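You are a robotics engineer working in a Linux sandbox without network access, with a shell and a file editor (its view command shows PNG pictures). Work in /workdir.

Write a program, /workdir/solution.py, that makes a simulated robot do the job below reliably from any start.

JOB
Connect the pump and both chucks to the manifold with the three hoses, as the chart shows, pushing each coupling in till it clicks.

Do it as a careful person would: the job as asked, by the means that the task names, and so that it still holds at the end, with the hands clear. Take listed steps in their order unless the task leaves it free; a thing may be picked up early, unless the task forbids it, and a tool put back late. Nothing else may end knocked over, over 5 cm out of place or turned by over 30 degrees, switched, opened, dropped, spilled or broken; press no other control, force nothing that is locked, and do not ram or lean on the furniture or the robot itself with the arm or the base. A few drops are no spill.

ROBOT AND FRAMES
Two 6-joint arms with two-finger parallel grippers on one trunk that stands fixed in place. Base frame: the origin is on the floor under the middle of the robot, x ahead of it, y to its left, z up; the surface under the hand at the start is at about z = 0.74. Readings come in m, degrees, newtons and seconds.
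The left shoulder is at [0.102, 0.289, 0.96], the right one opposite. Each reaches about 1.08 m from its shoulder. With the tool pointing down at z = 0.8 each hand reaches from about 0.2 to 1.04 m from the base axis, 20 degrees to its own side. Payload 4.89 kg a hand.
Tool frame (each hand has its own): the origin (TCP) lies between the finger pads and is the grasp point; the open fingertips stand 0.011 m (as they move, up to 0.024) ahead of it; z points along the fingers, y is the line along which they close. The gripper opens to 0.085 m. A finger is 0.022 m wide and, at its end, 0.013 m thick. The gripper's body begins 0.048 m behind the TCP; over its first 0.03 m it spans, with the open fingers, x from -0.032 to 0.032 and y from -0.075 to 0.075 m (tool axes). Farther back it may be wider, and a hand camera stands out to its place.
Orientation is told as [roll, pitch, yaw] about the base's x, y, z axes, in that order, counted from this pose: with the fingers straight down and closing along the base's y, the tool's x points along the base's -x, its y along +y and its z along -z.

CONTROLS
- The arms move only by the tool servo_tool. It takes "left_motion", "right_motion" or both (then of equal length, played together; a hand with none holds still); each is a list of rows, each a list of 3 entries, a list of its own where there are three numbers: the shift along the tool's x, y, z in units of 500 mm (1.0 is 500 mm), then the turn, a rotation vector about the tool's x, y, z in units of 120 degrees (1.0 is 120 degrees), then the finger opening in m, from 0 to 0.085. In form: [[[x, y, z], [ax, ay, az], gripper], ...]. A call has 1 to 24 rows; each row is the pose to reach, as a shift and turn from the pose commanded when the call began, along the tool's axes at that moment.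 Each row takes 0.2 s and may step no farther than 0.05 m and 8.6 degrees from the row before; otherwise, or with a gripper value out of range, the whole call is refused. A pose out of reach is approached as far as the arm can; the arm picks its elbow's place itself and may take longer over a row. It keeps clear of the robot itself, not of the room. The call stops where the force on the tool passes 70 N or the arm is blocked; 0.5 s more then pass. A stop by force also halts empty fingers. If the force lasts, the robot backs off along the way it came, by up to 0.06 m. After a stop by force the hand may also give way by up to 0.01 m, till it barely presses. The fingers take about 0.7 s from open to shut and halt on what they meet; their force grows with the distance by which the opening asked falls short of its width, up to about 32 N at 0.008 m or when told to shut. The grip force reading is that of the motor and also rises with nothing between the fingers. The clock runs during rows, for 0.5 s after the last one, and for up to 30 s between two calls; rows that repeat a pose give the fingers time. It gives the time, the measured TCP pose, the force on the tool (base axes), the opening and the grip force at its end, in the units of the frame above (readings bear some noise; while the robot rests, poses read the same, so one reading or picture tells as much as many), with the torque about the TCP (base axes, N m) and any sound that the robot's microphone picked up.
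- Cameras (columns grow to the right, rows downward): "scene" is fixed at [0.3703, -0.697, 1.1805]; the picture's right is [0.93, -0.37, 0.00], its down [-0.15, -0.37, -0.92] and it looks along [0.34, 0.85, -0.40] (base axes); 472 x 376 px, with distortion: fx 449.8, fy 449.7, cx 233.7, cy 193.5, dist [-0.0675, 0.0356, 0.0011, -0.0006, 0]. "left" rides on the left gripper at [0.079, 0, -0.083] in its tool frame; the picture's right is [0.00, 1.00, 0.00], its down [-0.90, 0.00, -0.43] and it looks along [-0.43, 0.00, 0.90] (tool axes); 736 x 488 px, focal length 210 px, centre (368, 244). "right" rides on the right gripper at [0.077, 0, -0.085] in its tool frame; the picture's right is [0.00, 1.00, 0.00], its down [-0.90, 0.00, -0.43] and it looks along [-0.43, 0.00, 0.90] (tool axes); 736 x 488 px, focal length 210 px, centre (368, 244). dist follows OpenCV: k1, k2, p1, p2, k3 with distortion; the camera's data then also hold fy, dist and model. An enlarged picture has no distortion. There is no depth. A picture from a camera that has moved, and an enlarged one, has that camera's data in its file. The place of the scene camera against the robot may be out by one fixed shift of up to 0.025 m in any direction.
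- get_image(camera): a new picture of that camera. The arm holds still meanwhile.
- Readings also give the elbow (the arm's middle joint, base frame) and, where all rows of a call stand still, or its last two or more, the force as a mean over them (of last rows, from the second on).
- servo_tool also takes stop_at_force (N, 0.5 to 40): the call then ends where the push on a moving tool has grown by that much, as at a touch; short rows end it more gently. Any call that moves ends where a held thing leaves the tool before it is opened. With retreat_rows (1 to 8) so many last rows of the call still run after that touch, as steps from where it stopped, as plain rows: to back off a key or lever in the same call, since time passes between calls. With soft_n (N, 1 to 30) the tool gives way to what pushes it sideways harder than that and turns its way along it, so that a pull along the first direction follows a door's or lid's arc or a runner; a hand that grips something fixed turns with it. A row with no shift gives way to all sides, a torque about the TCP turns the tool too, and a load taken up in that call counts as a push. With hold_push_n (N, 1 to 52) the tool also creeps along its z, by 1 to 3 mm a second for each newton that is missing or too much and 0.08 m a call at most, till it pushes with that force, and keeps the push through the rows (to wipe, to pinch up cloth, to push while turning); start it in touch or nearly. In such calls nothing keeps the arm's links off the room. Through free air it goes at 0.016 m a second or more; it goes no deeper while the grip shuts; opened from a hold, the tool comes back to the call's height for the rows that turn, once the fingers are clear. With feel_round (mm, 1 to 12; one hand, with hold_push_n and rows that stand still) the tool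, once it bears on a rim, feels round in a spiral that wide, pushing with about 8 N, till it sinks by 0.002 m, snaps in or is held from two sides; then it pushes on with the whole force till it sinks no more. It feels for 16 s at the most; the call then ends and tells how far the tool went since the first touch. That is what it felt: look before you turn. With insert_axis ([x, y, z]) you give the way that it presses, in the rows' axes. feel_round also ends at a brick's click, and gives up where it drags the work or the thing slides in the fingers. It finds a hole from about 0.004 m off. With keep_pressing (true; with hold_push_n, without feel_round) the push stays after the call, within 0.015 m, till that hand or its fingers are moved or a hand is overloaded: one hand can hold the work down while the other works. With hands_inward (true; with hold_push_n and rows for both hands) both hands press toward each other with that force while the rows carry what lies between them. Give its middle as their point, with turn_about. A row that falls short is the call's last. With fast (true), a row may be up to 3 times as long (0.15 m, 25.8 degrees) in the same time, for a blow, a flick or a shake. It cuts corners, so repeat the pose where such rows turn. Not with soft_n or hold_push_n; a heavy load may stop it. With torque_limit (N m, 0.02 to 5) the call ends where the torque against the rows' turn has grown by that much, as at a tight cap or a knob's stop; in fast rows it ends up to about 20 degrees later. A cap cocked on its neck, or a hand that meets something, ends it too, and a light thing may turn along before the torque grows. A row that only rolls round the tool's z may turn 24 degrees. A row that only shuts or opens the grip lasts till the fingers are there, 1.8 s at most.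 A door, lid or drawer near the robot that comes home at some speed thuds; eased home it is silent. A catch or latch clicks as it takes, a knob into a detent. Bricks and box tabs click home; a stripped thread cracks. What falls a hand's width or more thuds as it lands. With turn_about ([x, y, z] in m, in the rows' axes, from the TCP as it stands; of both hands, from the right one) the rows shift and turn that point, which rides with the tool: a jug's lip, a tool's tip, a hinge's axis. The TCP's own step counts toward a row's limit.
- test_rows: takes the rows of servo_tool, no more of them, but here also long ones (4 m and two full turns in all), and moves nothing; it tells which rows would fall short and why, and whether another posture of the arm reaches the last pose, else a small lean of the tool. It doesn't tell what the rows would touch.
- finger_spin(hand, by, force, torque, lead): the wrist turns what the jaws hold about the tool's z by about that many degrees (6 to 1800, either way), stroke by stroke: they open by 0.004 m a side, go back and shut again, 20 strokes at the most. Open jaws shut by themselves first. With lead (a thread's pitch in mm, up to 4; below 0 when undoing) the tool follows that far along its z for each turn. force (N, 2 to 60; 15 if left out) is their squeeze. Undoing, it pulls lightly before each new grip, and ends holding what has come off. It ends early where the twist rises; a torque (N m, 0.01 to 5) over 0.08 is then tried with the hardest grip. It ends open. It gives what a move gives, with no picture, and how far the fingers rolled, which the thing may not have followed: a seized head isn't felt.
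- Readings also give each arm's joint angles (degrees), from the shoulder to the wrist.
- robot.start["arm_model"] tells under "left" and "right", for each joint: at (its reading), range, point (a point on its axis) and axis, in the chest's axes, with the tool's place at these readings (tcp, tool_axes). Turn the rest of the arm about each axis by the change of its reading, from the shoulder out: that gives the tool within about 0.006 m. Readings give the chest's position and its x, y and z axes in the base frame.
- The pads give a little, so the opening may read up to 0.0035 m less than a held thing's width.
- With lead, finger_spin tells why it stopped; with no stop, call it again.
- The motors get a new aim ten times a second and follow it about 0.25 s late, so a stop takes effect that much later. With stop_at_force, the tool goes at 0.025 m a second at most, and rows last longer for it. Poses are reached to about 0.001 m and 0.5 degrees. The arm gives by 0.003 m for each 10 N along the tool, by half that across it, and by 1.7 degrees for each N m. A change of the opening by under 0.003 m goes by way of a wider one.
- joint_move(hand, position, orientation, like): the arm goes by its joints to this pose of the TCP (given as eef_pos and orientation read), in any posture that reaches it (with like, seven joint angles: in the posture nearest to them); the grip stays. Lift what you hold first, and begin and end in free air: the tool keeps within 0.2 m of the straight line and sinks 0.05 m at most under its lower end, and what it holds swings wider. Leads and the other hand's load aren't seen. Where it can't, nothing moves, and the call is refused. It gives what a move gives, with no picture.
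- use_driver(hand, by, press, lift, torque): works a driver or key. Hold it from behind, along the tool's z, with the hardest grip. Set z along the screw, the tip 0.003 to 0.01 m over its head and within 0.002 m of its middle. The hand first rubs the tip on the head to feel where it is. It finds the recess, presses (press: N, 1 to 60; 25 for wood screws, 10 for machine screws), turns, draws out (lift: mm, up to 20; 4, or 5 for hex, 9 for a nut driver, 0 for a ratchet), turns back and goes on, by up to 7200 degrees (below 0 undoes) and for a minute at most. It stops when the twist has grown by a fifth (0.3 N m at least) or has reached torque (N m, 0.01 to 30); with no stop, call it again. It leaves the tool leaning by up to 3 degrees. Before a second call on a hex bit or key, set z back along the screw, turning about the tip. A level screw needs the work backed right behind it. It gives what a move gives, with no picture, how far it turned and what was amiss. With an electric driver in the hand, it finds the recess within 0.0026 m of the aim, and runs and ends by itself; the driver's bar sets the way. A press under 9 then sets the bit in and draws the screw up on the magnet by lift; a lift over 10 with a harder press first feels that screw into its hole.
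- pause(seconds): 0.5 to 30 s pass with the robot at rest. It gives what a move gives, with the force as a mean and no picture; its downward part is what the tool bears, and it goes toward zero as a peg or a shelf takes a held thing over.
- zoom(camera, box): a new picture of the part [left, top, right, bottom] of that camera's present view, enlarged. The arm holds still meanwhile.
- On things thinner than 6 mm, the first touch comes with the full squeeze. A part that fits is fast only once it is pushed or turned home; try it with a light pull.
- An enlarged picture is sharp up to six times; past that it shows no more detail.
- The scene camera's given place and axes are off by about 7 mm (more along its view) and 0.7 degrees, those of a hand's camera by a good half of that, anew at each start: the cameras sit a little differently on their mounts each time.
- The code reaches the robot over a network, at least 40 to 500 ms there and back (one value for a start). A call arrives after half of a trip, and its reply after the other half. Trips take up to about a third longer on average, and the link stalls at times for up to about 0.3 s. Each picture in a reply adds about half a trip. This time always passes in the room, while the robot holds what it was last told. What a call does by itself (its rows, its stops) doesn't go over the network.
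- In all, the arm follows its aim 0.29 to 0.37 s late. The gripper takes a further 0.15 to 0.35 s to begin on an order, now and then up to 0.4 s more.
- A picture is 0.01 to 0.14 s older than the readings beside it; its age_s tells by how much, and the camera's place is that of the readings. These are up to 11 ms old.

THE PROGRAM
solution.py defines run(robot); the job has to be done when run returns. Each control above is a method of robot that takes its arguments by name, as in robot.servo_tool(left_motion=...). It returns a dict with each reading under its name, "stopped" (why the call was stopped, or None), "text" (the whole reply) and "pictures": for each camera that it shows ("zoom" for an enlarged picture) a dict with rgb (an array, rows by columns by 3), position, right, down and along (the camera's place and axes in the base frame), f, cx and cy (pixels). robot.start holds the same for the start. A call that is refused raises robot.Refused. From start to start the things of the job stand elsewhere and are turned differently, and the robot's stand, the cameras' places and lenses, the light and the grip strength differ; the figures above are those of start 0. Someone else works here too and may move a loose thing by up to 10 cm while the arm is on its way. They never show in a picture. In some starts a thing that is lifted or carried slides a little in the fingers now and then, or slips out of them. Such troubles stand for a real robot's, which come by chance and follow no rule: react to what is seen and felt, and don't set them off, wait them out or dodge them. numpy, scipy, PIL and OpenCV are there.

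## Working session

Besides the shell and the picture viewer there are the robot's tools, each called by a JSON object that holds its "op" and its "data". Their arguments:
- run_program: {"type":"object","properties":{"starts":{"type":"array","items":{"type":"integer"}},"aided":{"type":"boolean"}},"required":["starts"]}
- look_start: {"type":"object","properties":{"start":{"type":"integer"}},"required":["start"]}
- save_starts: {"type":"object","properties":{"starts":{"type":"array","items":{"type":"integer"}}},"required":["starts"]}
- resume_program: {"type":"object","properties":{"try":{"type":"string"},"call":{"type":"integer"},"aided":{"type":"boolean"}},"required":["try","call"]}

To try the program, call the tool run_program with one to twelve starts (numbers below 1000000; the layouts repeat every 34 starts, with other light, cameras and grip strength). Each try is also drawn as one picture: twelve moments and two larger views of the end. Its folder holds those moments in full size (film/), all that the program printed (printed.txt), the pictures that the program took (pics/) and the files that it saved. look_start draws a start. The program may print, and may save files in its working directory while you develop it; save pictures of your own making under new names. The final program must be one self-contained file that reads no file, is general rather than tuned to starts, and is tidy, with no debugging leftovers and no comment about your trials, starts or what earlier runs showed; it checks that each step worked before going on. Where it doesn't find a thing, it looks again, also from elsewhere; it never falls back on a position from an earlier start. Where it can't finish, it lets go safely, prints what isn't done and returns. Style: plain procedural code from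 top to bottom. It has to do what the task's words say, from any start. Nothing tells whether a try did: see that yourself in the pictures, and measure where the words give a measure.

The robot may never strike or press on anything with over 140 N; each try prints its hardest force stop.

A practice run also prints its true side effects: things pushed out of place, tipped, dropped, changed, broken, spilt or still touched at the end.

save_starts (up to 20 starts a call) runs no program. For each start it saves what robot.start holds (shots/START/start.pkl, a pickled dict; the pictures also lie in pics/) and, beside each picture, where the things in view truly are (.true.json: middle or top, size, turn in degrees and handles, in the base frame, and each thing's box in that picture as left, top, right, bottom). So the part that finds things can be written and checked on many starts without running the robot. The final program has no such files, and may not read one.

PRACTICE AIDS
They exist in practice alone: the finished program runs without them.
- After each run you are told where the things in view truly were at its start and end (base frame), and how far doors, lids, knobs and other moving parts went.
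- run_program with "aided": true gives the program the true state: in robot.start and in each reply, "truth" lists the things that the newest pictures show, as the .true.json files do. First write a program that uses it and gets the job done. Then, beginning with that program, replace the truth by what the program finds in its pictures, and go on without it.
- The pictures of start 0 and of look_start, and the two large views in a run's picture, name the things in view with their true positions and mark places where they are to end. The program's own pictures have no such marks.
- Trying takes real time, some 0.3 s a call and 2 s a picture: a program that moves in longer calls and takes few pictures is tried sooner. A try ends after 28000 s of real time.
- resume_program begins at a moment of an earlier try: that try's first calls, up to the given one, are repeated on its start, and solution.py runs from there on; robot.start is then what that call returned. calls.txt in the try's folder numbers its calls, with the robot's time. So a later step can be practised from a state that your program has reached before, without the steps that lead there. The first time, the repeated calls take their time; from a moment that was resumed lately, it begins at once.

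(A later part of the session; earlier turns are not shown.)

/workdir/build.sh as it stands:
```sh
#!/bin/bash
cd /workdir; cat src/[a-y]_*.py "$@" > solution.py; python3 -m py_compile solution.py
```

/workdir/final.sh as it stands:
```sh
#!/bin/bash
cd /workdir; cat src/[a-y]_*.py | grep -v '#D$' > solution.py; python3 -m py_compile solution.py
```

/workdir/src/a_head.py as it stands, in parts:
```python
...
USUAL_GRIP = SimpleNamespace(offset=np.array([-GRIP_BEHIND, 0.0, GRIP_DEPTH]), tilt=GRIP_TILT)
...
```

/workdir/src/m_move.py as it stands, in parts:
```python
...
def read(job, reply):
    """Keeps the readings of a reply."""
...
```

{"op": "run_program", "data": {"starts": [1061,2047,2081,2040,2051,2052,2055,2056,2058,2043,2049,2066], "aided": false}}

```text
start 1061: the program ran to its end; ended at 302 s after 188 calls; force stops 0; side effects: none; picture: runs/028_start1061/film.png
truly, at the start (base frame, m): black hose middle [0.708, 0.38, 0.744]; black coupling middle [0.826, 0.477, 0.748], turned -84.0 degrees; black coupling middle [0.842, 0.307, 0.748], turned -84.0 degrees; blue hose middle [0.694, 0.074, 0.744]; blue coupling middle [0.813, 0.169, 0.748], turned -85.0 degrees; blue coupling middle [0.827, 0.0, 0.748], turned -85.0 degrees; red hose middle [0.618, -0.113, 0.744]; red coupling middle [0.77, -0.129, 0.748], turned -130.0 degrees; red coupling middle [0.661, -0.259, 0.748], turned -130.0 degrees
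truly, at the end (base frame, m): black hose middle [0.756, 0.276, 0.756]; black coupling middle [0.883, 0.349, 0.772], turned -90.0 degrees; black coupling middle [0.883, 0.204, 0.772], turned -90.0 degrees; blue hose middle [0.759, 0.054, 0.755]; blue coupling middle [0.883, 0.149, 0.772], turned -90.0 degrees; blue coupling middle [0.883, -0.041, 0.772], turned -90.0 degrees; red hose middle [0.771, -0.046, 0.76]; red coupling middle [0.883, 0.094, 0.772], turned -90.0 degrees; red coupling middle [0.883, -0.186, 0.772], turned -90.0 degrees
All three hoses are connected.

start 2047: the program ran to its end; ended at 339 s after 206 calls; force stops 0; side effects: none; picture: runs/028_start2047/film.png
truly, at the start (base frame, m): black hose middle [0.708, 0.38, 0.744]; black coupling middle [0.826, 0.477, 0.748], turned -84.0 degrees; black coupling middle [0.842, 0.307, 0.748], turned -84.0 degrees; blue hose middle [0.694, 0.074, 0.744]; blue coupling middle [0.813, 0.169, 0.748], turned -85.0 degrees; blue coupling middle [0.827, 0.0, 0.748], turned -85.0 degrees; red hose middle [0.618, -0.113, 0.744]; red coupling middle [0.77, -0.129, 0.748], turned -130.0 degrees; red coupling middle [0.661, -0.259, 0.748], turned -130.0 degrees
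truly, at the end (base frame, m): black hose middle [0.756, 0.275, 0.756]; black coupling middle [0.883, 0.349, 0.772], turned -90.0 degrees; black coupling middle [0.883, 0.204, 0.772], turned -90.0 degrees; blue hose middle [0.759, 0.055, 0.755]; blue coupling middle [0.883, 0.149, 0.772], turned -90.0 degrees; blue coupling middle [0.883, -0.041, 0.772], turned -90.0 degrees; red hose middle [0.771, -0.046, 0.76]; red coupling middle [0.883, 0.094, 0.772], turned -89.0 degrees; red coupling middle [0.883, -0.186, 0.772], turned -90.0 degrees
All three hoses are connected.

start 2081: the program ran to its end; ended at 399 s after 224 calls; force stops 0; side effects: none; picture: runs/028_start2081/film.png
truly, at the start (base frame, m): black hose middle [0.708, 0.38, 0.744]; black coupling middle [0.826, 0.477, 0.748], turned -84.0 degrees; black coupling middle [0.842, 0.307, 0.748], turned -84.0 degrees; blue hose middle [0.694, 0.074, 0.744]; blue coupling middle [0.813, 0.169, 0.748], turned -85.0 degrees; blue coupling middle [0.827, 0.0, 0.748], turned -85.0 degrees; red hose middle [0.618, -0.113, 0.744]; red coupling middle [0.77, -0.129, 0.748], turned -130.0 degrees; red coupling middle [0.661, -0.259, 0.748], turned -130.0 degrees
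truly, at the end (base frame, m): black hose middle [0.756, 0.276, 0.756]; black coupling middle [0.883, 0.349, 0.772], turned -90.0 degrees; black coupling middle [0.883, 0.204, 0.772], turned -90.0 degrees; blue hose middle [0.759, 0.054, 0.755]; blue coupling middle [0.883, 0.149, 0.772], turned -90.0 degrees; blue coupling middle [0.883, -0.041, 0.772], turned -90.0 degrees; red hose middle [0.771, -0.046, 0.76]; red coupling middle [0.883, 0.094, 0.772], turned -89.0 degrees; red coupling middle [0.883, -0.186, 0.772], turned -90.0 degrees
All three hoses are connected.

start 2040: the program ran to its end; ended at 290 s after 187 calls; force stops 0; side effects: none; picture: runs/028_start2040/film.png
truly, at the start (base frame, m): black hose middle [0.668, 0.409, 0.744]; black coupling middle [0.803, 0.481, 0.748], turned -96.0 degrees; black coupling middle [0.786, 0.312, 0.748], turned -96.0 degrees; blue hose middle [0.574, 0.173, 0.744]; blue coupling middle [0.725, 0.196, 0.748], turned -115.0 degrees; blue coupling middle [0.652, 0.042, 0.748], turned -115.0 degrees; red hose middle [0.544, -0.21, 0.744]; red coupling middle [0.615, -0.075, 0.748], turned -62.0 degrees; red coupling middle [0.696, -0.225, 0.748], turned -62.0 degrees
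truly, at the end (base frame, m): black hose middle [0.686, 0.275, 0.756]; black coupling middle [0.813, 0.349, 0.772], turned -90.0 degrees; black coupling middle [0.813, 0.204, 0.772], turned -90.0 degrees; blue hose middle [0.688, 0.055, 0.756]; blue coupling middle [0.813, 0.149, 0.772], turned -90.0 degrees; blue coupling middle [0.812, -0.041, 0.772], turned -90.0 degrees; red hose middle [0.7, -0.045, 0.759]; red coupling middle [0.813, 0.094, 0.772], turned -89.0 degrees; red coupling middle [0.812, -0.186, 0.771], turned -91.0 degrees
All three hoses are connected.

start 2051: the program ran to its end; ended at 256 s after 168 calls; force stops 0; side effects: none; picture: runs/028_start2051/film.png
truly, at the start (base frame, m): black hose middle [0.571, 0.245, 0.744]; black coupling middle [0.719, 0.286, 0.748], turned -108.0 degrees; black coupling middle [0.665, 0.125, 0.748], turned -108.0 degrees; blue hose middle [0.606, -0.051, 0.744]; blue coupling middle [0.714, 0.057, 0.748], turned -79.0 degrees; blue coupling middle [0.747, -0.109, 0.748], turned -79.0 degrees; red hose middle [0.627, -0.23, 0.744]; red coupling middle [0.771, -0.181, 0.748], turned -105.0 degrees; red coupling middle [0.727, -0.345, 0.748], turned -105.0 degrees
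truly, at the end (base frame, m): black hose middle [0.686, 0.207, 0.756]; black coupling middle [0.813, 0.278, 0.772], turned -90.0 degrees; black coupling middle [0.813, 0.133, 0.772], turned -90.0 degrees; blue hose middle [0.689, -0.016, 0.755]; blue coupling middle [0.813, 0.078, 0.772], turned -90.0 degrees; blue coupling middle [0.813, -0.112, 0.772], turned -90.0 degrees; red hose middle [0.7, -0.116, 0.76]; red coupling middle [0.813, 0.023, 0.772], turned -90.0 degrees; red coupling middle [0.813, -0.257, 0.772], turned -90.0 degrees
All three hoses are connected.

start 2052: the program ran to its end; ended at 308 s after 208 calls; force stops 0; side effects: none; picture: runs/028_start2052/film.png
truly, at the start (base frame, m): black hose middle [0.617, 0.153, 0.744]; black coupling middle [0.692, 0.286, 0.748], turned -63.0 degrees; black coupling middle [0.768, 0.134, 0.748], turned -63.0 degrees; blue hose middle [0.624, -0.168, 0.744]; blue coupling middle [0.696, -0.034, 0.748], turned -62.0 degrees; blue coupling middle [0.775, -0.184, 0.748], turned -62.0 degrees; red hose middle [0.662, -0.436, 0.744]; red coupling middle [0.758, -0.316, 0.748], turned -72.0 degrees; red coupling middle [0.809, -0.479, 0.748], turned -72.0 degrees
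truly, at the end (base frame, m): black hose middle [0.686, 0.136, 0.756]; black coupling middle [0.813, 0.208, 0.772], turned -90.0 degrees; black coupling middle [0.813, 0.063, 0.772], turned -90.0 degrees; blue hose middle [0.688, -0.087, 0.756]; blue coupling middle [0.813, 0.008, 0.772], turned -90.0 degrees; blue coupling middle [0.812, -0.182, 0.772], turned -90.0 degrees; red hose middle [0.7, -0.187, 0.76]; red coupling middle [0.812, -0.048, 0.772], turned -89.0 degrees; red coupling middle [0.813, -0.327, 0.772], turned -90.0 degrees
All three hoses are connected.

start 2055: the program ran to its end; ended at 382 s after 195 calls; force stops 0; side effects: none; picture: runs/028_start2055/film.png
truly, at the start (base frame, m): black hose middle [0.586, 0.389, 0.744]; black coupling middle [0.728, 0.443, 0.748], turned -103.0 degrees; black coupling middle [0.69, 0.277, 0.748], turned -103.0 degrees; blue hose middle [0.593, 0.017, 0.744]; blue coupling middle [0.687, 0.137, 0.748], turned -72.0 degrees; blue coupling middle [0.74, -0.025, 0.748], turned -72.0 degrees; red hose middle [0.558, -0.226, 0.744]; red coupling middle [0.675, -0.128, 0.748], turned -84.0 degrees; red coupling middle [0.693, -0.297, 0.748], turned -84.0 degrees
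truly, at the end (base frame, m): black hose middle [0.686, 0.275, 0.756]; black coupling middle [0.813, 0.349, 0.772], turned -90.0 degrees; black coupling middle [0.813, 0.204, 0.772], turned -90.0 degrees; blue hose middle [0.689, 0.055, 0.755]; blue coupling middle [0.813, 0.149, 0.772], turned -90.0 degrees; blue coupling middle [0.813, -0.041, 0.772], turned -90.0 degrees; red hose middle [0.7, -0.046, 0.759]; red coupling middle [0.813, 0.094, 0.772], turned -90.0 degrees; red coupling middle [0.813, -0.186, 0.772], turned -90.0 degrees
All three hoses are connected.

start 2056: the program ran to its end; ended at 430 s after 235 calls; force stops 0; side effects: none; picture: runs/028_start2056/film.png
truly, at the start (base frame, m): black hose middle [0.64, 0.292, 0.744]; black coupling middle [0.732, 0.414, 0.748], turned -71.0 degrees; black coupling middle [0.788, 0.253, 0.748], turned -71.0 degrees; blue hose middle [0.6, 0.102, 0.744]; blue coupling middle [0.747, 0.142, 0.748], turned -109.0 degrees; blue coupling middle [0.693, -0.019, 0.748], turned -109.0 degrees; red hose middle [0.624, -0.307, 0.744]; red coupling middle [0.719, -0.188, 0.748], turned -72.0 degrees; red coupling middle [0.771, -0.35, 0.748], turned -72.0 degrees
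truly, at the end (base frame, m): black hose middle [0.721, 0.24, 0.756]; black coupling middle [0.848, 0.314, 0.772], turned -90.0 degrees; black coupling middle [0.848, 0.169, 0.772], turned -90.0 degrees; blue hose middle [0.724, 0.019, 0.755]; blue coupling middle [0.848, 0.114, 0.772], turned -90.0 degrees; blue coupling middle [0.847, -0.077, 0.771], turned -89.0 degrees; red hose middle [0.736, -0.081, 0.759]; red coupling middle [0.848, 0.059, 0.772], turned -90.0 degrees; red coupling middle [0.848, -0.221, 0.772], turned -90.0 degrees
All three hoses are connected.

start 2058: the program ran to its end; ended at 292 s after 195 calls; force stops 0; side effects: none; picture: runs/028_start2058/film.png
truly, at the start (base frame, m): black hose middle [0.587, 0.14, 0.746]; black coupling middle [0.701, 0.245, 0.748], turned -80.0 degrees; black coupling middle [0.725, 0.076, 0.749], turned -80.0 degrees; blue hose middle [0.605, 0.019, 0.744]; blue coupling middle [0.757, 0.022, 0.748], turned -122.0 degrees; blue coupling middle [0.666, -0.121, 0.748], turned -123.0 degrees; red hose middle [0.514, -0.349, 0.742]; red coupling middle [0.593, -0.218, 0.748], turned -65.0 degrees; red coupling middle [0.664, -0.372, 0.748], turned -65.0 degrees
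truly, at the end (base frame, m): black hose middle [0.686, 0.136, 0.756]; black coupling middle [0.813, 0.208, 0.772], turned -90.0 degrees; black coupling middle [0.813, 0.063, 0.772], turned -90.0 degrees; blue hose middle [0.688, -0.087, 0.755]; blue coupling middle [0.812, 0.008, 0.772], turned -90.0 degrees; blue coupling middle [0.813, -0.182, 0.772], turned -90.0 degrees; red hose middle [0.7, -0.187, 0.76]; red coupling middle [0.813, -0.047, 0.772], turned -90.0 degrees; red coupling middle [0.813, -0.327, 0.772], turned -90.0 degrees
All three hoses are connected.

start 2043: the program ran to its end; ended at 329 s after 192 calls; force stops 0; side effects: none; picture: runs/028_start2043/film.png
truly, at the start (base frame, m): black hose middle [0.696, 0.451, 0.744]; black coupling middle [0.847, 0.471, 0.748], turned -117.0 degrees; black coupling middle [0.771, 0.318, 0.748], turned -116.0 degrees; blue hose middle [0.603, 0.278, 0.744]; blue coupling middle [0.756, 0.272, 0.748], turned -126.0 degrees; blue coupling middle [0.655, 0.135, 0.748], turned -126.0 degrees; red hose middle [0.61, -0.038, 0.744]; red coupling middle [0.757, 0.004, 0.748], turned -108.0 degrees; red coupling middle [0.705, -0.157, 0.748], turned -108.0 degrees
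truly, at the end (base frame, m): black hose middle [0.686, 0.275, 0.756]; black coupling middle [0.813, 0.349, 0.772], turned -90.0 degrees; black coupling middle [0.813, 0.204, 0.772], turned -90.0 degrees; blue hose middle [0.688, 0.054, 0.757]; blue coupling middle [0.812, 0.149, 0.772], turned -90.0 degrees; blue coupling middle [0.812, -0.041, 0.772], turned -90.0 degrees; red hose middle [0.701, -0.046, 0.755]; red coupling middle [0.813, 0.094, 0.772], turned -89.0 degrees; red coupling middle [0.812, -0.186, 0.772], turned -91.0 degrees
All three hoses are connected.

start 2049: the program ran to its end; ended at 366 s after 198 calls; force stops 0; side effects: none; picture: runs/028_start2049/film.png
truly, at the start (base frame, m): black hose middle [0.658, 0.274, 0.745]; black coupling middle [0.81, 0.265, 0.748], turned -127.0 degrees; black coupling middle [0.707, 0.129, 0.749], turned -128.0 degrees; blue hose middle [0.652, 0.102, 0.744]; blue coupling middle [0.804, 0.116, 0.748], turned -118.0 degrees; blue coupling middle [0.724, -0.033, 0.748], turned -118.0 degrees; red hose middle [0.721, -0.35, 0.744]; red coupling middle [0.785, -0.211, 0.748], turned -59.0 degrees; red coupling middle [0.874, -0.356, 0.748], turned -59.0 degrees
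truly, at the end (base frame, m): black hose middle [0.756, 0.207, 0.756]; black coupling middle [0.883, 0.278, 0.772], turned -90.0 degrees; black coupling middle [0.883, 0.133, 0.772], turned -90.0 degrees; blue hose middle [0.759, -0.016, 0.755]; blue coupling middle [0.883, 0.078, 0.772], turned -90.0 degrees; blue coupling middle [0.883, -0.112, 0.772], turned -90.0 degrees; red hose middle [0.771, -0.116, 0.76]; red coupling middle [0.883, 0.023, 0.772], turned -89.0 degrees; red coupling middle [0.883, -0.256, 0.772], turned -91.0 degrees
All three hoses are connected.

start 2066: the program ran to its end; ended at 335 s after 200 calls; force stops 0; side effects: none; picture: runs/028_start2066/film.png
truly, at the start (base frame, m): black hose middle [0.552, 0.316, 0.746]; black coupling middle [0.674, 0.407, 0.748], turned -87.0 degrees; black coupling middle [0.684, 0.238, 0.749], turned -87.0 degrees; blue hose middle [0.621, 0.236, 0.744]; blue coupling middle [0.77, 0.267, 0.748], turned -112.0 degrees; blue coupling middle [0.707, 0.109, 0.748], turned -112.0 degrees; red hose middle [0.603, -0.279, 0.744]; red coupling middle [0.647, -0.133, 0.748], turned -51.0 degrees; red coupling middle [0.755, -0.264, 0.748], turned -51.0 degrees
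truly, at the end (base frame, m): black hose middle [0.686, 0.278, 0.756]; black coupling middle [0.813, 0.349, 0.772], turned -90.0 degrees; black coupling middle [0.813, 0.204, 0.772], turned -90.0 degrees; blue hose middle [0.688, 0.054, 0.755]; blue coupling middle [0.813, 0.149, 0.772], turned -90.0 degrees; blue coupling middle [0.812, -0.041, 0.772], turned -90.0 degrees; red hose middle [0.7, -0.046, 0.76]; red coupling middle [0.813, 0.094, 0.772], turned -90.0 degrees; red coupling middle [0.812, -0.186, 0.772], turned -91.0 degrees
All three hoses are connected.
```

```bash
cd /workdir && python3 odd2.py 028 | cut -c1-150; echo; cat runs/028_*/out.txt | grep -E '^  push' | awk '{print ($0 ~ /snap/) ? "snap" : "nosnap"}' | sort | uniq -c; for x in "2056 chuck A" "2040 chuck B"; do set -- $x; echo == $x; awk -v n="$2 $3" '/^CONNECT/{p=index($0,n)} p && /^CONNECT|^  (push|feel|LAY|held|pull|seat|closed)/' runs/028_start$1/out.txt | sed -E 's/held .*\]\), ([0-9.]+)\)\] tip/held \1 tip/; s/stopped in row.*measured one//' | cut -c1-110; grep -i "$2 $3" runs/028_start$1/out.txt | tail -1 | cut -c1-150; done
```

```text
== runs/028_start1061 6 goes 1 surveys END t=301.9 call=188
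== runs/028_start2040 6 goes 1 surveys END t=290.4 call=187
== runs/028_start2043 7 goes 1 surveys END t=328.5 call=192
   manifold PUMP left  t=194.0 hover down closed !!STOP carried [': the held thing left the tool']
== runs/028_start2047 7 goes 1 surveys END t=339.3 call=206
   chuck A right  t=82.7 hover down closed carried held LAY carried []
== runs/028_start2049 7 goes 1 surveys END t=365.4 call=198
   chuck A right  t=89.8 hover down closed carried held LAY carried []
== runs/028_start2051 6 goes 1 surveys END t=256.3 call=168
== runs/028_start2052 8 goes 1 surveys END t=308.3 call=208
   manifold A left  t=106.0 hover down closed !!STOP carried [': the held thing left the tool']
   chuck A right  t=155.9 hover down closed carried held LAY carried []
== runs/028_start2055 7 goes 1 surveys END t=381.4 call=195
   pump left  t=95.0 hover down closed carried held LAY carried []
== runs/028_start2056 9 goes 1 surveys END t=429.9 call=235
   manifold A left  t=50.9 hover down closed !!STOP carried [': the held thing left the tool']
   chuck B right  t=284.8 hover down closed carried held LAY carried []
   chuck B right  t=317.6 hover down closed carried held LAY carried !!STOP !!HEARD [': the held thing left the tool', 'thud']
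== runs/028_start2058 7 goes 1 surveys END t=292.0 call=195
   chuck A right  t=74.6 hover down closed carried held LAY carried []
== runs/028_start2066 7 goes 1 surveys END t=334.7 call=200
   manifold PUMP left  t=153.5 hover DRAW down hose drawn ["{'blue': 1.0}"]
== runs/028_start2081 8 goes 1 surveys END t=398.6 call=224
   manifold A left  t=50.4 hover down closed carried held push feel pull seat ['push0.0123', 'push-0.0007snap']
   manifold B left  t=211.9 hover down closed carried held LAY carried []
   manifold B left  t=249.2 hover down closed carried held LAY carried []

      1 nosnap
     71 snap
== 2056 chuck A
CONNECT chuck A right [  0.6926  -0.0394   0.7485 -31.1005   0.       0.    ] True t=117.6 call=62
  closed 0.0168 [-0.05 -0.04 -0.05]
  held 0.72 tip -0.0001 
  push 0.0002 [-2.  -0.3  0.1] True snap 0.0168
  pull 0.0017 [ 8.36  3.02 -1.13]
  seat -0.0002 [-0.2  0.5 -1.5] True None
  plug chuck A True 0.80 1.00 [ 0.002  -0.0011  0.0004 -0.9141 14.2223  0.    ]
== 2040 chuck B
CONNECT chuck B right [  0.6927  -0.1931   0.7487 -49.9565   0.       0.    ] True t=221.0 call=138
  closed 0.0167 [ 0.11 -0.05  0.08]
  held 0.83 tip -0.0004 
  push 0.0009 [0.6 0.4 0.9] True snap 0.0173
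  pull 0.0004 [ 9.66  1.51 -0.59]
  seat -0.0001 [ 0.  -0.2 -2.3] True None
  plug chuck B True 0.80 1.00 [ 0.0026 -0.     -0.0001  0.1317 15.4392  0.    ]
```

```bash
cd /workdir && for r in 023 026 028; do echo "== $r held fits (first fit x,z mm, pitch, score) before LAY / stats of the rest"; python3 - $r <<'E'
import sys,glob,re,numpy as np
np.set_printoptions(precision=1,suppress=True,linewidth=200)
A=[];P=[]
for f in sorted(glob.glob('runs/%s_*/out.txt'%sys.argv[1])):
    L=open(f).read().split('\n')
    for i,l in enumerate(L):
        if l.startswith('  held'):
            n=[float(x) for x in re.findall(r'-?\d+\.\d*(?:e-?\d+)?',l)]
            a=np.array(n[:8])*[1000,1000,1,100,1000,1000,1,100]
            if L[i+1].startswith('  LAY'): print(f[9:-8],a)
            else: A.append(a[:4])
        if l.startswith('  plug') and '[' in l: P.append([float(x) for x in l[l.index('[')+1:l.index(']')].split()])
A=np.array(A); print('rest mean',A.mean(0),'sd',A.std(0),'min',A.min(0),'max',A.max(0))
P=np.array(P)*[1000,1000,1000,1,1,1]; print('plug mean',P.mean(0),'sd',P.std(0),'min',P.min(0),'max',P.max(0))
E
done; awk '/t=317.6/{p=1} p{print; n++} n>11{exit}' runs/028_start2056/out.txt | cut -c1-170
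```

```text
== 023 held fits (first fit x,z mm, pitch, score) before LAY / stats of the rest
start59 [ 1.1 -3.8 20.6 76.   1.7 -4.3 21.6 78. ]
rest mean [ 0.2 -0.2  0.4 66.6] sd [ 0.6  0.7  1.1 17.5] min [-1.4 -1.9 -4.4 28. ] max [ 1.3  1.4  4.1 85. ]
plug mean [ 1.9 -0.2  0.7 -0.2  8.5  0. ] sd [0.9 0.4 0.4 1.5 3.4 0. ] min [-1.4 -1.3 -0.1 -4.9 -2.5  0. ] max [ 3.4  0.7  1.7  2.2 15.   0. ]
== 026 held fits (first fit x,z mm, pitch, score) before LAY / stats of the rest
start1029 [ 0.2 -4.5 15.9 69.   0.9 -4.8 18.5 64. ]
start1061 [ 0.5 -1.3 16.5 69.   0.9 -1.5 17.6 70. ]
start1097 [ 0.3 -1.8 17.  70.   0.9 -2.3 17.8 73. ]
rest mean [ 0.1  0.   0.4 65.3] sd [ 0.2  0.5  1.5 16.9] min [-0.4 -1.  -3.1 33. ] max [ 0.5  1.2  4.6 85. ]
plug mean [ 2.1 -0.2  0.6 -0.3  8.2  0. ] sd [1.  0.3 0.3 1.3 4.5 0. ] min [-1.  -1.2 -0.2 -3.  -4.8  0. ] max [ 4.1  0.3  1.2  2.2 15.9  0. ]
== 028 held fits (first fit x,z mm, pitch, score) before LAY / stats of the rest
start2047 [ 0.4 -4.2 12.8 60.   1.4 -5.1 14.1 68. ]
start2049 [ 0.3 -2.8 18.7 65.   1.1 -3.6 20.8 70. ]
start2052 [ 0.5 -5.5 15.8 66.   1.3 -6.3 15.7 71. ]
start2055 [-0.  -4.1 11.5 45.   0.7 -4.6 12.2 46. ]
start2056 [-0.1 -3.2 11.9 66.   1.3 -4.5 14.  69. ]
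start2056 [ 0.1 -3.3 17.3 72.   1.  -3.7 20.9 69. ]
start2058 [ 0.2 -4.1 19.5 60.   1.1 -4.9 21.  63. ]
start2081 [-0.1 -2.1 19.4 73.   0.8 -2.8 21.4 75. ]
start2081 [ 0.1 -2.7 20.1 77.   0.9 -3.4 20.5 76. ]
rest mean [ 0.1 -0.1  0.4 65.2] sd [ 0.2  0.5  1.2 18.4] min [-1.  -1.3 -3.9 20. ] max [ 0.6  1.1  5.5 86. ]
plug mean [ 2.2 -0.1  0.6  0.1  9.1  0. ] sd [0.9 0.5 0.4 1.2 3.9 0. ] min [-1.2 -1.3 -0.2 -3.  -6.4  0. ] max [ 3.8  1.3  1.5  2.8 16.1  0. ]
CONNECT chuck B right [  0.8294  -0.1693   0.7485 -16.5243   0.       0.    ] True t=317.6 call=170
  hover [  0.829   -0.1692 -16.9832] 0.95 [-0.0004  0.     -0.4589] {} 
  down 0.0005 [0.6 0.  0.7]
  closed 0.0173 [-0.07  0.09  0.15]
  carried 0.0173 [ 1.3  0.1 -0.7] None None
  held [(([ 0.0001, -0.0033, 17.2876]), 0.72), (([ 0.001 , -0.0037, 20.8673]), 0.69)] tip 0.0051 
  LAY [ 0.7881 -0.2232  0.7485  0.1     0.      0.    ]
  carried 0.0173 [ 0.8 -0.4 -1.1] None None
  !!STOP t=348.9 call=186 stopped in row 7 (right hand): the held thing left the tool; the commanded pose is now the measured one
  !!HEARD t=348.9 call=186 thud
  seen red [(([ 0.829, -0.123, -3.082]), 0.95), (([ 0.83 , -0.122, -3.341]), 1.07)]
  order ['chuck B'] -0.03 []
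```

```bash
cd /workdir && cat > exp11.py <<'E'

USUAL_GRIP.offset = np.array([0.0, 0.0, 0.0195])
E
./build.sh devrun.py exp11.py; for r in 010 014 019 023 026 027 028; do echo -n "$r starts $(ls -d runs/${r}_* | wc -l) slides "; cat runs/${r}_*/out.txt | grep -A1 '^  held' | grep -c '^  LAY' | tr '\n' ' '; echo -n "slips "; cat runs/${r}_*/out.txt | grep -c '!!STOP.*left the tool'; done
```

```text
010 starts 12 slides 4 slips 3
014 starts 12 slides 0 slips 1
019 starts 12 slides 3 slips 4
023 starts 12 slides 1 slips 4
026 starts 12 slides 3 slips 1
027 starts 3 slides 0 slips 2
028 starts 12 slides 9 slips 4
```

{"op": "run_program", "data": {"starts": [2047,2049,2052,2055,2056,2058,2081], "aided": true}}

```text
start 2047: the program ran to its end; ended at 308 s after 186 calls; force stops 0; side effects: none; picture: runs/029_start2047/film.png
truly, at the start (base frame, m): black hose middle [0.708, 0.38, 0.744]; black coupling middle [0.826, 0.477, 0.748], turned -84.0 degrees; black coupling middle [0.842, 0.307, 0.748], turned -84.0 degrees; blue hose middle [0.694, 0.074, 0.744]; blue coupling middle [0.813, 0.169, 0.748], turned -85.0 degrees; blue coupling middle [0.827, 0.0, 0.748], turned -85.0 degrees; red hose middle [0.618, -0.113, 0.744]; red coupling middle [0.77, -0.129, 0.748], turned -130.0 degrees; red coupling middle [0.661, -0.259, 0.748], turned -130.0 degrees
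truly, at the end (base frame, m): black hose middle [0.756, 0.276, 0.756]; black coupling middle [0.883, 0.349, 0.772], turned -90.0 degrees; black coupling middle [0.883, 0.204, 0.772], turned -90.0 degrees; blue hose middle [0.759, 0.055, 0.755]; blue coupling middle [0.883, 0.149, 0.772], turned -90.0 degrees; blue coupling middle [0.883, -0.041, 0.772], turned -90.0 degrees; red hose middle [0.771, -0.046, 0.76]; red coupling middle [0.883, 0.094, 0.772], turned -89.0 degrees; red coupling middle [0.883, -0.186, 0.772], turned -90.0 degrees
All three hoses are connected.

start 2049: the program ran to its end; ended at 337 s after 185 calls; force stops 0; side effects: none; picture: runs/029_start2049/film.png
truly, at the start (base frame, m): black hose middle [0.658, 0.274, 0.745]; black coupling middle [0.81, 0.265, 0.748], turned -127.0 degrees; black coupling middle [0.707, 0.129, 0.749], turned -128.0 degrees; blue hose middle [0.652, 0.102, 0.744]; blue coupling middle [0.804, 0.116, 0.748], turned -118.0 degrees; blue coupling middle [0.724, -0.033, 0.748], turned -118.0 degrees; red hose middle [0.721, -0.35, 0.744]; red coupling middle [0.785, -0.211, 0.748], turned -59.0 degrees; red coupling middle [0.874, -0.356, 0.748], turned -59.0 degrees
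truly, at the end (base frame, m): black hose middle [0.756, 0.207, 0.757]; black coupling middle [0.883, 0.278, 0.772], turned -90.0 degrees; black coupling middle [0.883, 0.133, 0.772], turned -90.0 degrees; blue hose middle [0.759, -0.016, 0.755]; blue coupling middle [0.883, 0.078, 0.772], turned -90.0 degrees; blue coupling middle [0.883, -0.112, 0.772], turned -90.0 degrees; red hose middle [0.771, -0.116, 0.76]; red coupling middle [0.883, 0.023, 0.772], turned -89.0 degrees; red coupling middle [0.883, -0.257, 0.772], turned -90.0 degrees
All three hoses are connected.

start 2052: the program ran to its end; ended at 264 s after 178 calls; force stops 0; side effects: none; picture: runs/029_start2052/film.png
truly, at the start (base frame, m): black hose middle [0.617, 0.153, 0.744]; black coupling middle [0.692, 0.286, 0.748], turned -63.0 degrees; black coupling middle [0.768, 0.134, 0.748], turned -63.0 degrees; blue hose middle [0.624, -0.168, 0.744]; blue coupling middle [0.696, -0.034, 0.748], turned -62.0 degrees; blue coupling middle [0.775, -0.184, 0.748], turned -62.0 degrees; red hose middle [0.662, -0.436, 0.744]; red coupling middle [0.758, -0.316, 0.748], turned -72.0 degrees; red coupling middle [0.809, -0.479, 0.748], turned -72.0 degrees
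truly, at the end (base frame, m): black hose middle [0.686, 0.136, 0.757]; black coupling middle [0.812, 0.208, 0.772], turned -90.0 degrees; black coupling middle [0.812, 0.063, 0.772], turned -90.0 degrees; blue hose middle [0.688, -0.087, 0.756]; blue coupling middle [0.813, 0.008, 0.772], turned -90.0 degrees; blue coupling middle [0.813, -0.182, 0.772], turned -90.0 degrees; red hose middle [0.7, -0.187, 0.76]; red coupling middle [0.813, -0.048, 0.772], turned -89.0 degrees; red coupling middle [0.813, -0.327, 0.772], turned -90.0 degrees
All three hoses are connected.

start 2055: the program ran to its end; ended at 359 s after 184 calls; force stops 0; side effects: none; picture: runs/029_start2055/film.png
truly, at the start (base frame, m): black hose middle [0.586, 0.389, 0.744]; black coupling middle [0.728, 0.443, 0.748], turned -103.0 degrees; black coupling middle [0.69, 0.277, 0.748], turned -103.0 degrees; blue hose middle [0.593, 0.017, 0.744]; blue coupling middle [0.687, 0.137, 0.748], turned -72.0 degrees; blue coupling middle [0.74, -0.025, 0.748], turned -72.0 degrees; red hose middle [0.558, -0.226, 0.744]; red coupling middle [0.675, -0.128, 0.748], turned -84.0 degrees; red coupling middle [0.693, -0.297, 0.748], turned -84.0 degrees
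truly, at the end (base frame, m): black hose middle [0.686, 0.275, 0.756]; black coupling middle [0.813, 0.349, 0.772], turned -90.0 degrees; black coupling middle [0.813, 0.204, 0.772], turned -90.0 degrees; blue hose middle [0.689, 0.055, 0.755]; blue coupling middle [0.813, 0.149, 0.772], turned -90.0 degrees; blue coupling middle [0.813, -0.041, 0.772], turned -90.0 degrees; red hose middle [0.7, -0.046, 0.76]; red coupling middle [0.813, 0.094, 0.772], turned -90.0 degrees; red coupling middle [0.813, -0.186, 0.772], turned -91.0 degrees
All three hoses are connected.

start 2056: the program ran to its end; ended at 351 s after 191 calls; force stops 0; side effects: none; picture: runs/029_start2056/film.png
truly, at the start (base frame, m): black hose middle [0.64, 0.292, 0.744]; black coupling middle [0.732, 0.414, 0.748], turned -71.0 degrees; black coupling middle [0.788, 0.253, 0.748], turned -71.0 degrees; blue hose middle [0.6, 0.102, 0.744]; blue coupling middle [0.747, 0.142, 0.748], turned -109.0 degrees; blue coupling middle [0.693, -0.019, 0.748], turned -109.0 degrees; red hose middle [0.624, -0.307, 0.744]; red coupling middle [0.719, -0.188, 0.748], turned -72.0 degrees; red coupling middle [0.771, -0.35, 0.748], turned -72.0 degrees
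truly, at the end (base frame, m): black hose middle [0.721, 0.24, 0.756]; black coupling middle [0.848, 0.314, 0.772], turned -90.0 degrees; black coupling middle [0.848, 0.169, 0.772], turned -90.0 degrees; blue hose middle [0.724, 0.019, 0.755]; blue coupling middle [0.848, 0.114, 0.772], turned -90.0 degrees; blue coupling middle [0.848, -0.076, 0.772], turned -90.0 degrees; red hose middle [0.736, -0.081, 0.759]; red coupling middle [0.848, 0.059, 0.772], turned -90.0 degrees; red coupling middle [0.848, -0.221, 0.772], turned -90.0 degrees
All three hoses are connected.

start 2058: the program ran to its end; ended at 284 s after 189 calls; force stops 0; side effects: none; picture: runs/029_start2058/film.png
truly, at the start (base frame, m): black hose middle [0.587, 0.14, 0.746]; black coupling middle [0.701, 0.245, 0.748], turned -80.0 degrees; black coupling middle [0.725, 0.076, 0.749], turned -80.0 degrees; blue hose middle [0.605, 0.019, 0.744]; blue coupling middle [0.757, 0.022, 0.748], turned -122.0 degrees; blue coupling middle [0.666, -0.121, 0.748], turned -123.0 degrees; red hose middle [0.514, -0.349, 0.742]; red coupling middle [0.593, -0.218, 0.748], turned -65.0 degrees; red coupling middle [0.664, -0.372, 0.748], turned -65.0 degrees
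truly, at the end (base frame, m): black hose middle [0.686, 0.136, 0.756]; black coupling middle [0.813, 0.208, 0.772], turned -90.0 degrees; black coupling middle [0.813, 0.063, 0.772], turned -90.0 degrees; blue hose middle [0.689, -0.087, 0.755]; blue coupling middle [0.813, 0.008, 0.772], turned -90.0 degrees; blue coupling middle [0.812, -0.182, 0.772], turned -90.0 degrees; red hose middle [0.7, -0.187, 0.76]; red coupling middle [0.813, -0.047, 0.772], turned -90.0 degrees; red coupling middle [0.813, -0.327, 0.772], turned -91.0 degrees
All three hoses are connected.

start 2081: the program ran to its end; ended at 383 s after 216 calls; force stops 0; side effects: none; picture: runs/029_start2081/film.png
truly, at the start (base frame, m): black hose middle [0.708, 0.38, 0.744]; black coupling middle [0.826, 0.477, 0.748], turned -84.0 degrees; black coupling middle [0.842, 0.307, 0.748], turned -84.0 degrees; blue hose middle [0.694, 0.074, 0.744]; blue coupling middle [0.813, 0.169, 0.748], turned -85.0 degrees; blue coupling middle [0.827, 0.0, 0.748], turned -85.0 degrees; red hose middle [0.618, -0.113, 0.744]; red coupling middle [0.77, -0.129, 0.748], turned -130.0 degrees; red coupling middle [0.661, -0.259, 0.748], turned -130.0 degrees
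truly, at the end (base frame, m): black hose middle [0.756, 0.276, 0.756]; black coupling middle [0.883, 0.349, 0.772], turned -90.0 degrees; black coupling middle [0.883, 0.204, 0.772], turned -90.0 degrees; blue hose middle [0.759, 0.054, 0.755]; blue coupling middle [0.883, 0.149, 0.772], turned -90.0 degrees; blue coupling middle [0.883, -0.041, 0.772], turned -90.0 degrees; red hose middle [0.771, -0.046, 0.76]; red coupling middle [0.883, 0.094, 0.772], turned -89.0 degrees; red coupling middle [0.883, -0.186, 0.772], turned -91.0 degrees
All three hoses are connected.
```

```bash
cd /workdir && ./final.sh; python3 odd2.py 029 | cut -c1-130
```

```text
== runs/029_start2047 6 goes 1 surveys END t=308.3 call=186
== runs/029_start2049 6 goes 1 surveys END t=337.1 call=185
== runs/029_start2052 6 goes 1 surveys END t=264.0 call=178
== runs/029_start2055 6 goes 1 surveys END t=358.9 call=184
== runs/029_start2056 6 goes 1 surveys END t=350.4 call=191
== runs/029_start2058 6 goes 1 surveys END t=283.8 call=189
   chuck A right  t=75.2 hover down closed carried held push feel pull seat ['push0.0131', 'push0.0001snap']
== runs/029_start2081 8 goes 1 surveys END t=382.4 call=216
   manifold A left  t=50.8 hover down closed !!STOP carried [': the held thing left the tool']
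   chuck B right  t=271.3 hover down closed carried held LAY carried []
```

```bash
cd /workdir && ls && ls src && cat final.sh build.sh && wc -l solution.py && cat src/a_head.py
```

```text
__pycache__
build.sh
dev.py
devrun.py
exp1.py
exp10.py
exp11.py
exp2.py
exp3.py
exp4.py
exp5.py
exp6.py
exp7.py
exp8.py
exp9.py
fin1.py
fin2.py
fin3.pkl
fin3.py
fin4.py
fin5.py
fin6.py
fin7.py
final.sh
geo.py
held.pkl
held1.py
held2.py
held3.py
held4.py
held5.pkl
held5.py
held6.py
lib0.py
odd.py
odd2.py
pics
plugs.py
runs
seat.py
sheet.py
shots
show.py
solution.py
src
start0
t1.py
t10.py
t11.py
t12.py
t13.py
t2.py
t3.py
t4.py
t5.py
t6.py
t7.py
t8.py
t9.py
v
a_head.py
b_cam.py
c_ports.py
d_coupling.py
m_move.py
n_survey.py
o_plan.py
p_work.py
y_run.py
#!/bin/bash
cd /workdir; cat src/[a-y]_*.py | grep -v '#D$' > solution.py; python3 -m py_compile solution.py
#!/bin/bash
cd /workdir; cat src/[a-y]_*.py "$@" > solution.py; python3 -m py_compile solution.py
1105 solution.py
"""Connects the pump and both chucks to the manifold with the three hoses.

The chart joins the two ports that are ringed in a hose's colour: black from the pump to the
manifold's PUMP port, blue from A to chuck A, red from B to chuck B.

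The hand cameras first find the six ports, which also calibrates their mounts. Then, one coupling at
a time, the program looks at the table, grips a coupling, checks how it sits in the fingers, pushes it
in until it clicks and tries it with a light pull. At the end it looks closely at every port.
"""
import itertools
from types import SimpleNamespace

import cv2
import numpy as np
from scipy import ndimage
from scipy.optimize import least_squares
from scipy.spatial import cKDTree
from scipy.spatial.transform import Rotation

HANDS = ("left", "right")
COLOURS = ("black", "blue", "red")
# For each hose colour, the names of its port on the manifold and of its port on another device.
CHART = {"black": ("manifold PUMP", "pump"), "blue": ("manifold A", "chuck A"), "red": ("manifold B", "chuck B")}
UP = np.array([0.0, 0.0, 1.0])
FINGERS_DOWN = np.diag([-1.0, 1.0, -1.0])

# Sizes of the things, in metres.
TABLE_Z = 0.74
PORT_HEIGHT, LYING_HEIGHT = 0.032, 0.0085
HOLE_RADIUS, RING_INNER, RING_OUTER = 0.0044, 0.0078, 0.0117
BODY_HALF, BODY_ROUNDING = np.array([0.0148, 0.0083, 0.0083]), 0.0028
NIPPLE_TIP, SEATED, HOSE_START = 0.028, 0.015, 0.023  # from the middle of a coupling's body
HOSE_RADIUS, HOSE_LENGTH = 0.003, 0.42
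# The half width, depth and height of each device, under the name of the port in the middle of its face.
DEVICES = {"pump": (0.049, 0.110, 0.079), "manifold A": (0.079, 0.056, 0.060),
           "chuck A": (0.044, 0.099, 0.059), "chuck B": (0.044, 0.099, 0.059)}

# A coupling is held by the fingertips, a little behind its middle and with the fingers leaning towards
# its nipple, so that the hand stays clear of the devices' faces.
GRIP_TILT, GRIP_BEHIND, GRIP_DEPTH, GRIP_OPENING = 10.0, 0.003, 0.020, 0.028
USUAL_GRIP = SimpleNamespace(offset=np.array([-GRIP_BEHIND, 0.0, GRIP_DEPTH]), tilt=GRIP_TILT)
HOSE_GRIP_HEIGHT = 0.0255  # of the TCP over the table
# The half-open fingers' outer corners in the tool frame, from the tips upwards.
FINGER_EDGE = np.array([[0.012, 0.030, 0.024], [0.013, 0.032, -0.010], [0.015, 0.052, -0.028], [0.020, 0.064, -0.055]])

WIDE_BOX = (158, 2, 578, 280)  # the part of a hand camera's picture that is clear of the gripper
SCAN_SHIFTS = np.array([[0.0, 0.0, 0.0], [-0.06, 0.1, -0.03], [0.02, -0.1, -0.03]])  # three places to look from
MOST_GOES = 45
```

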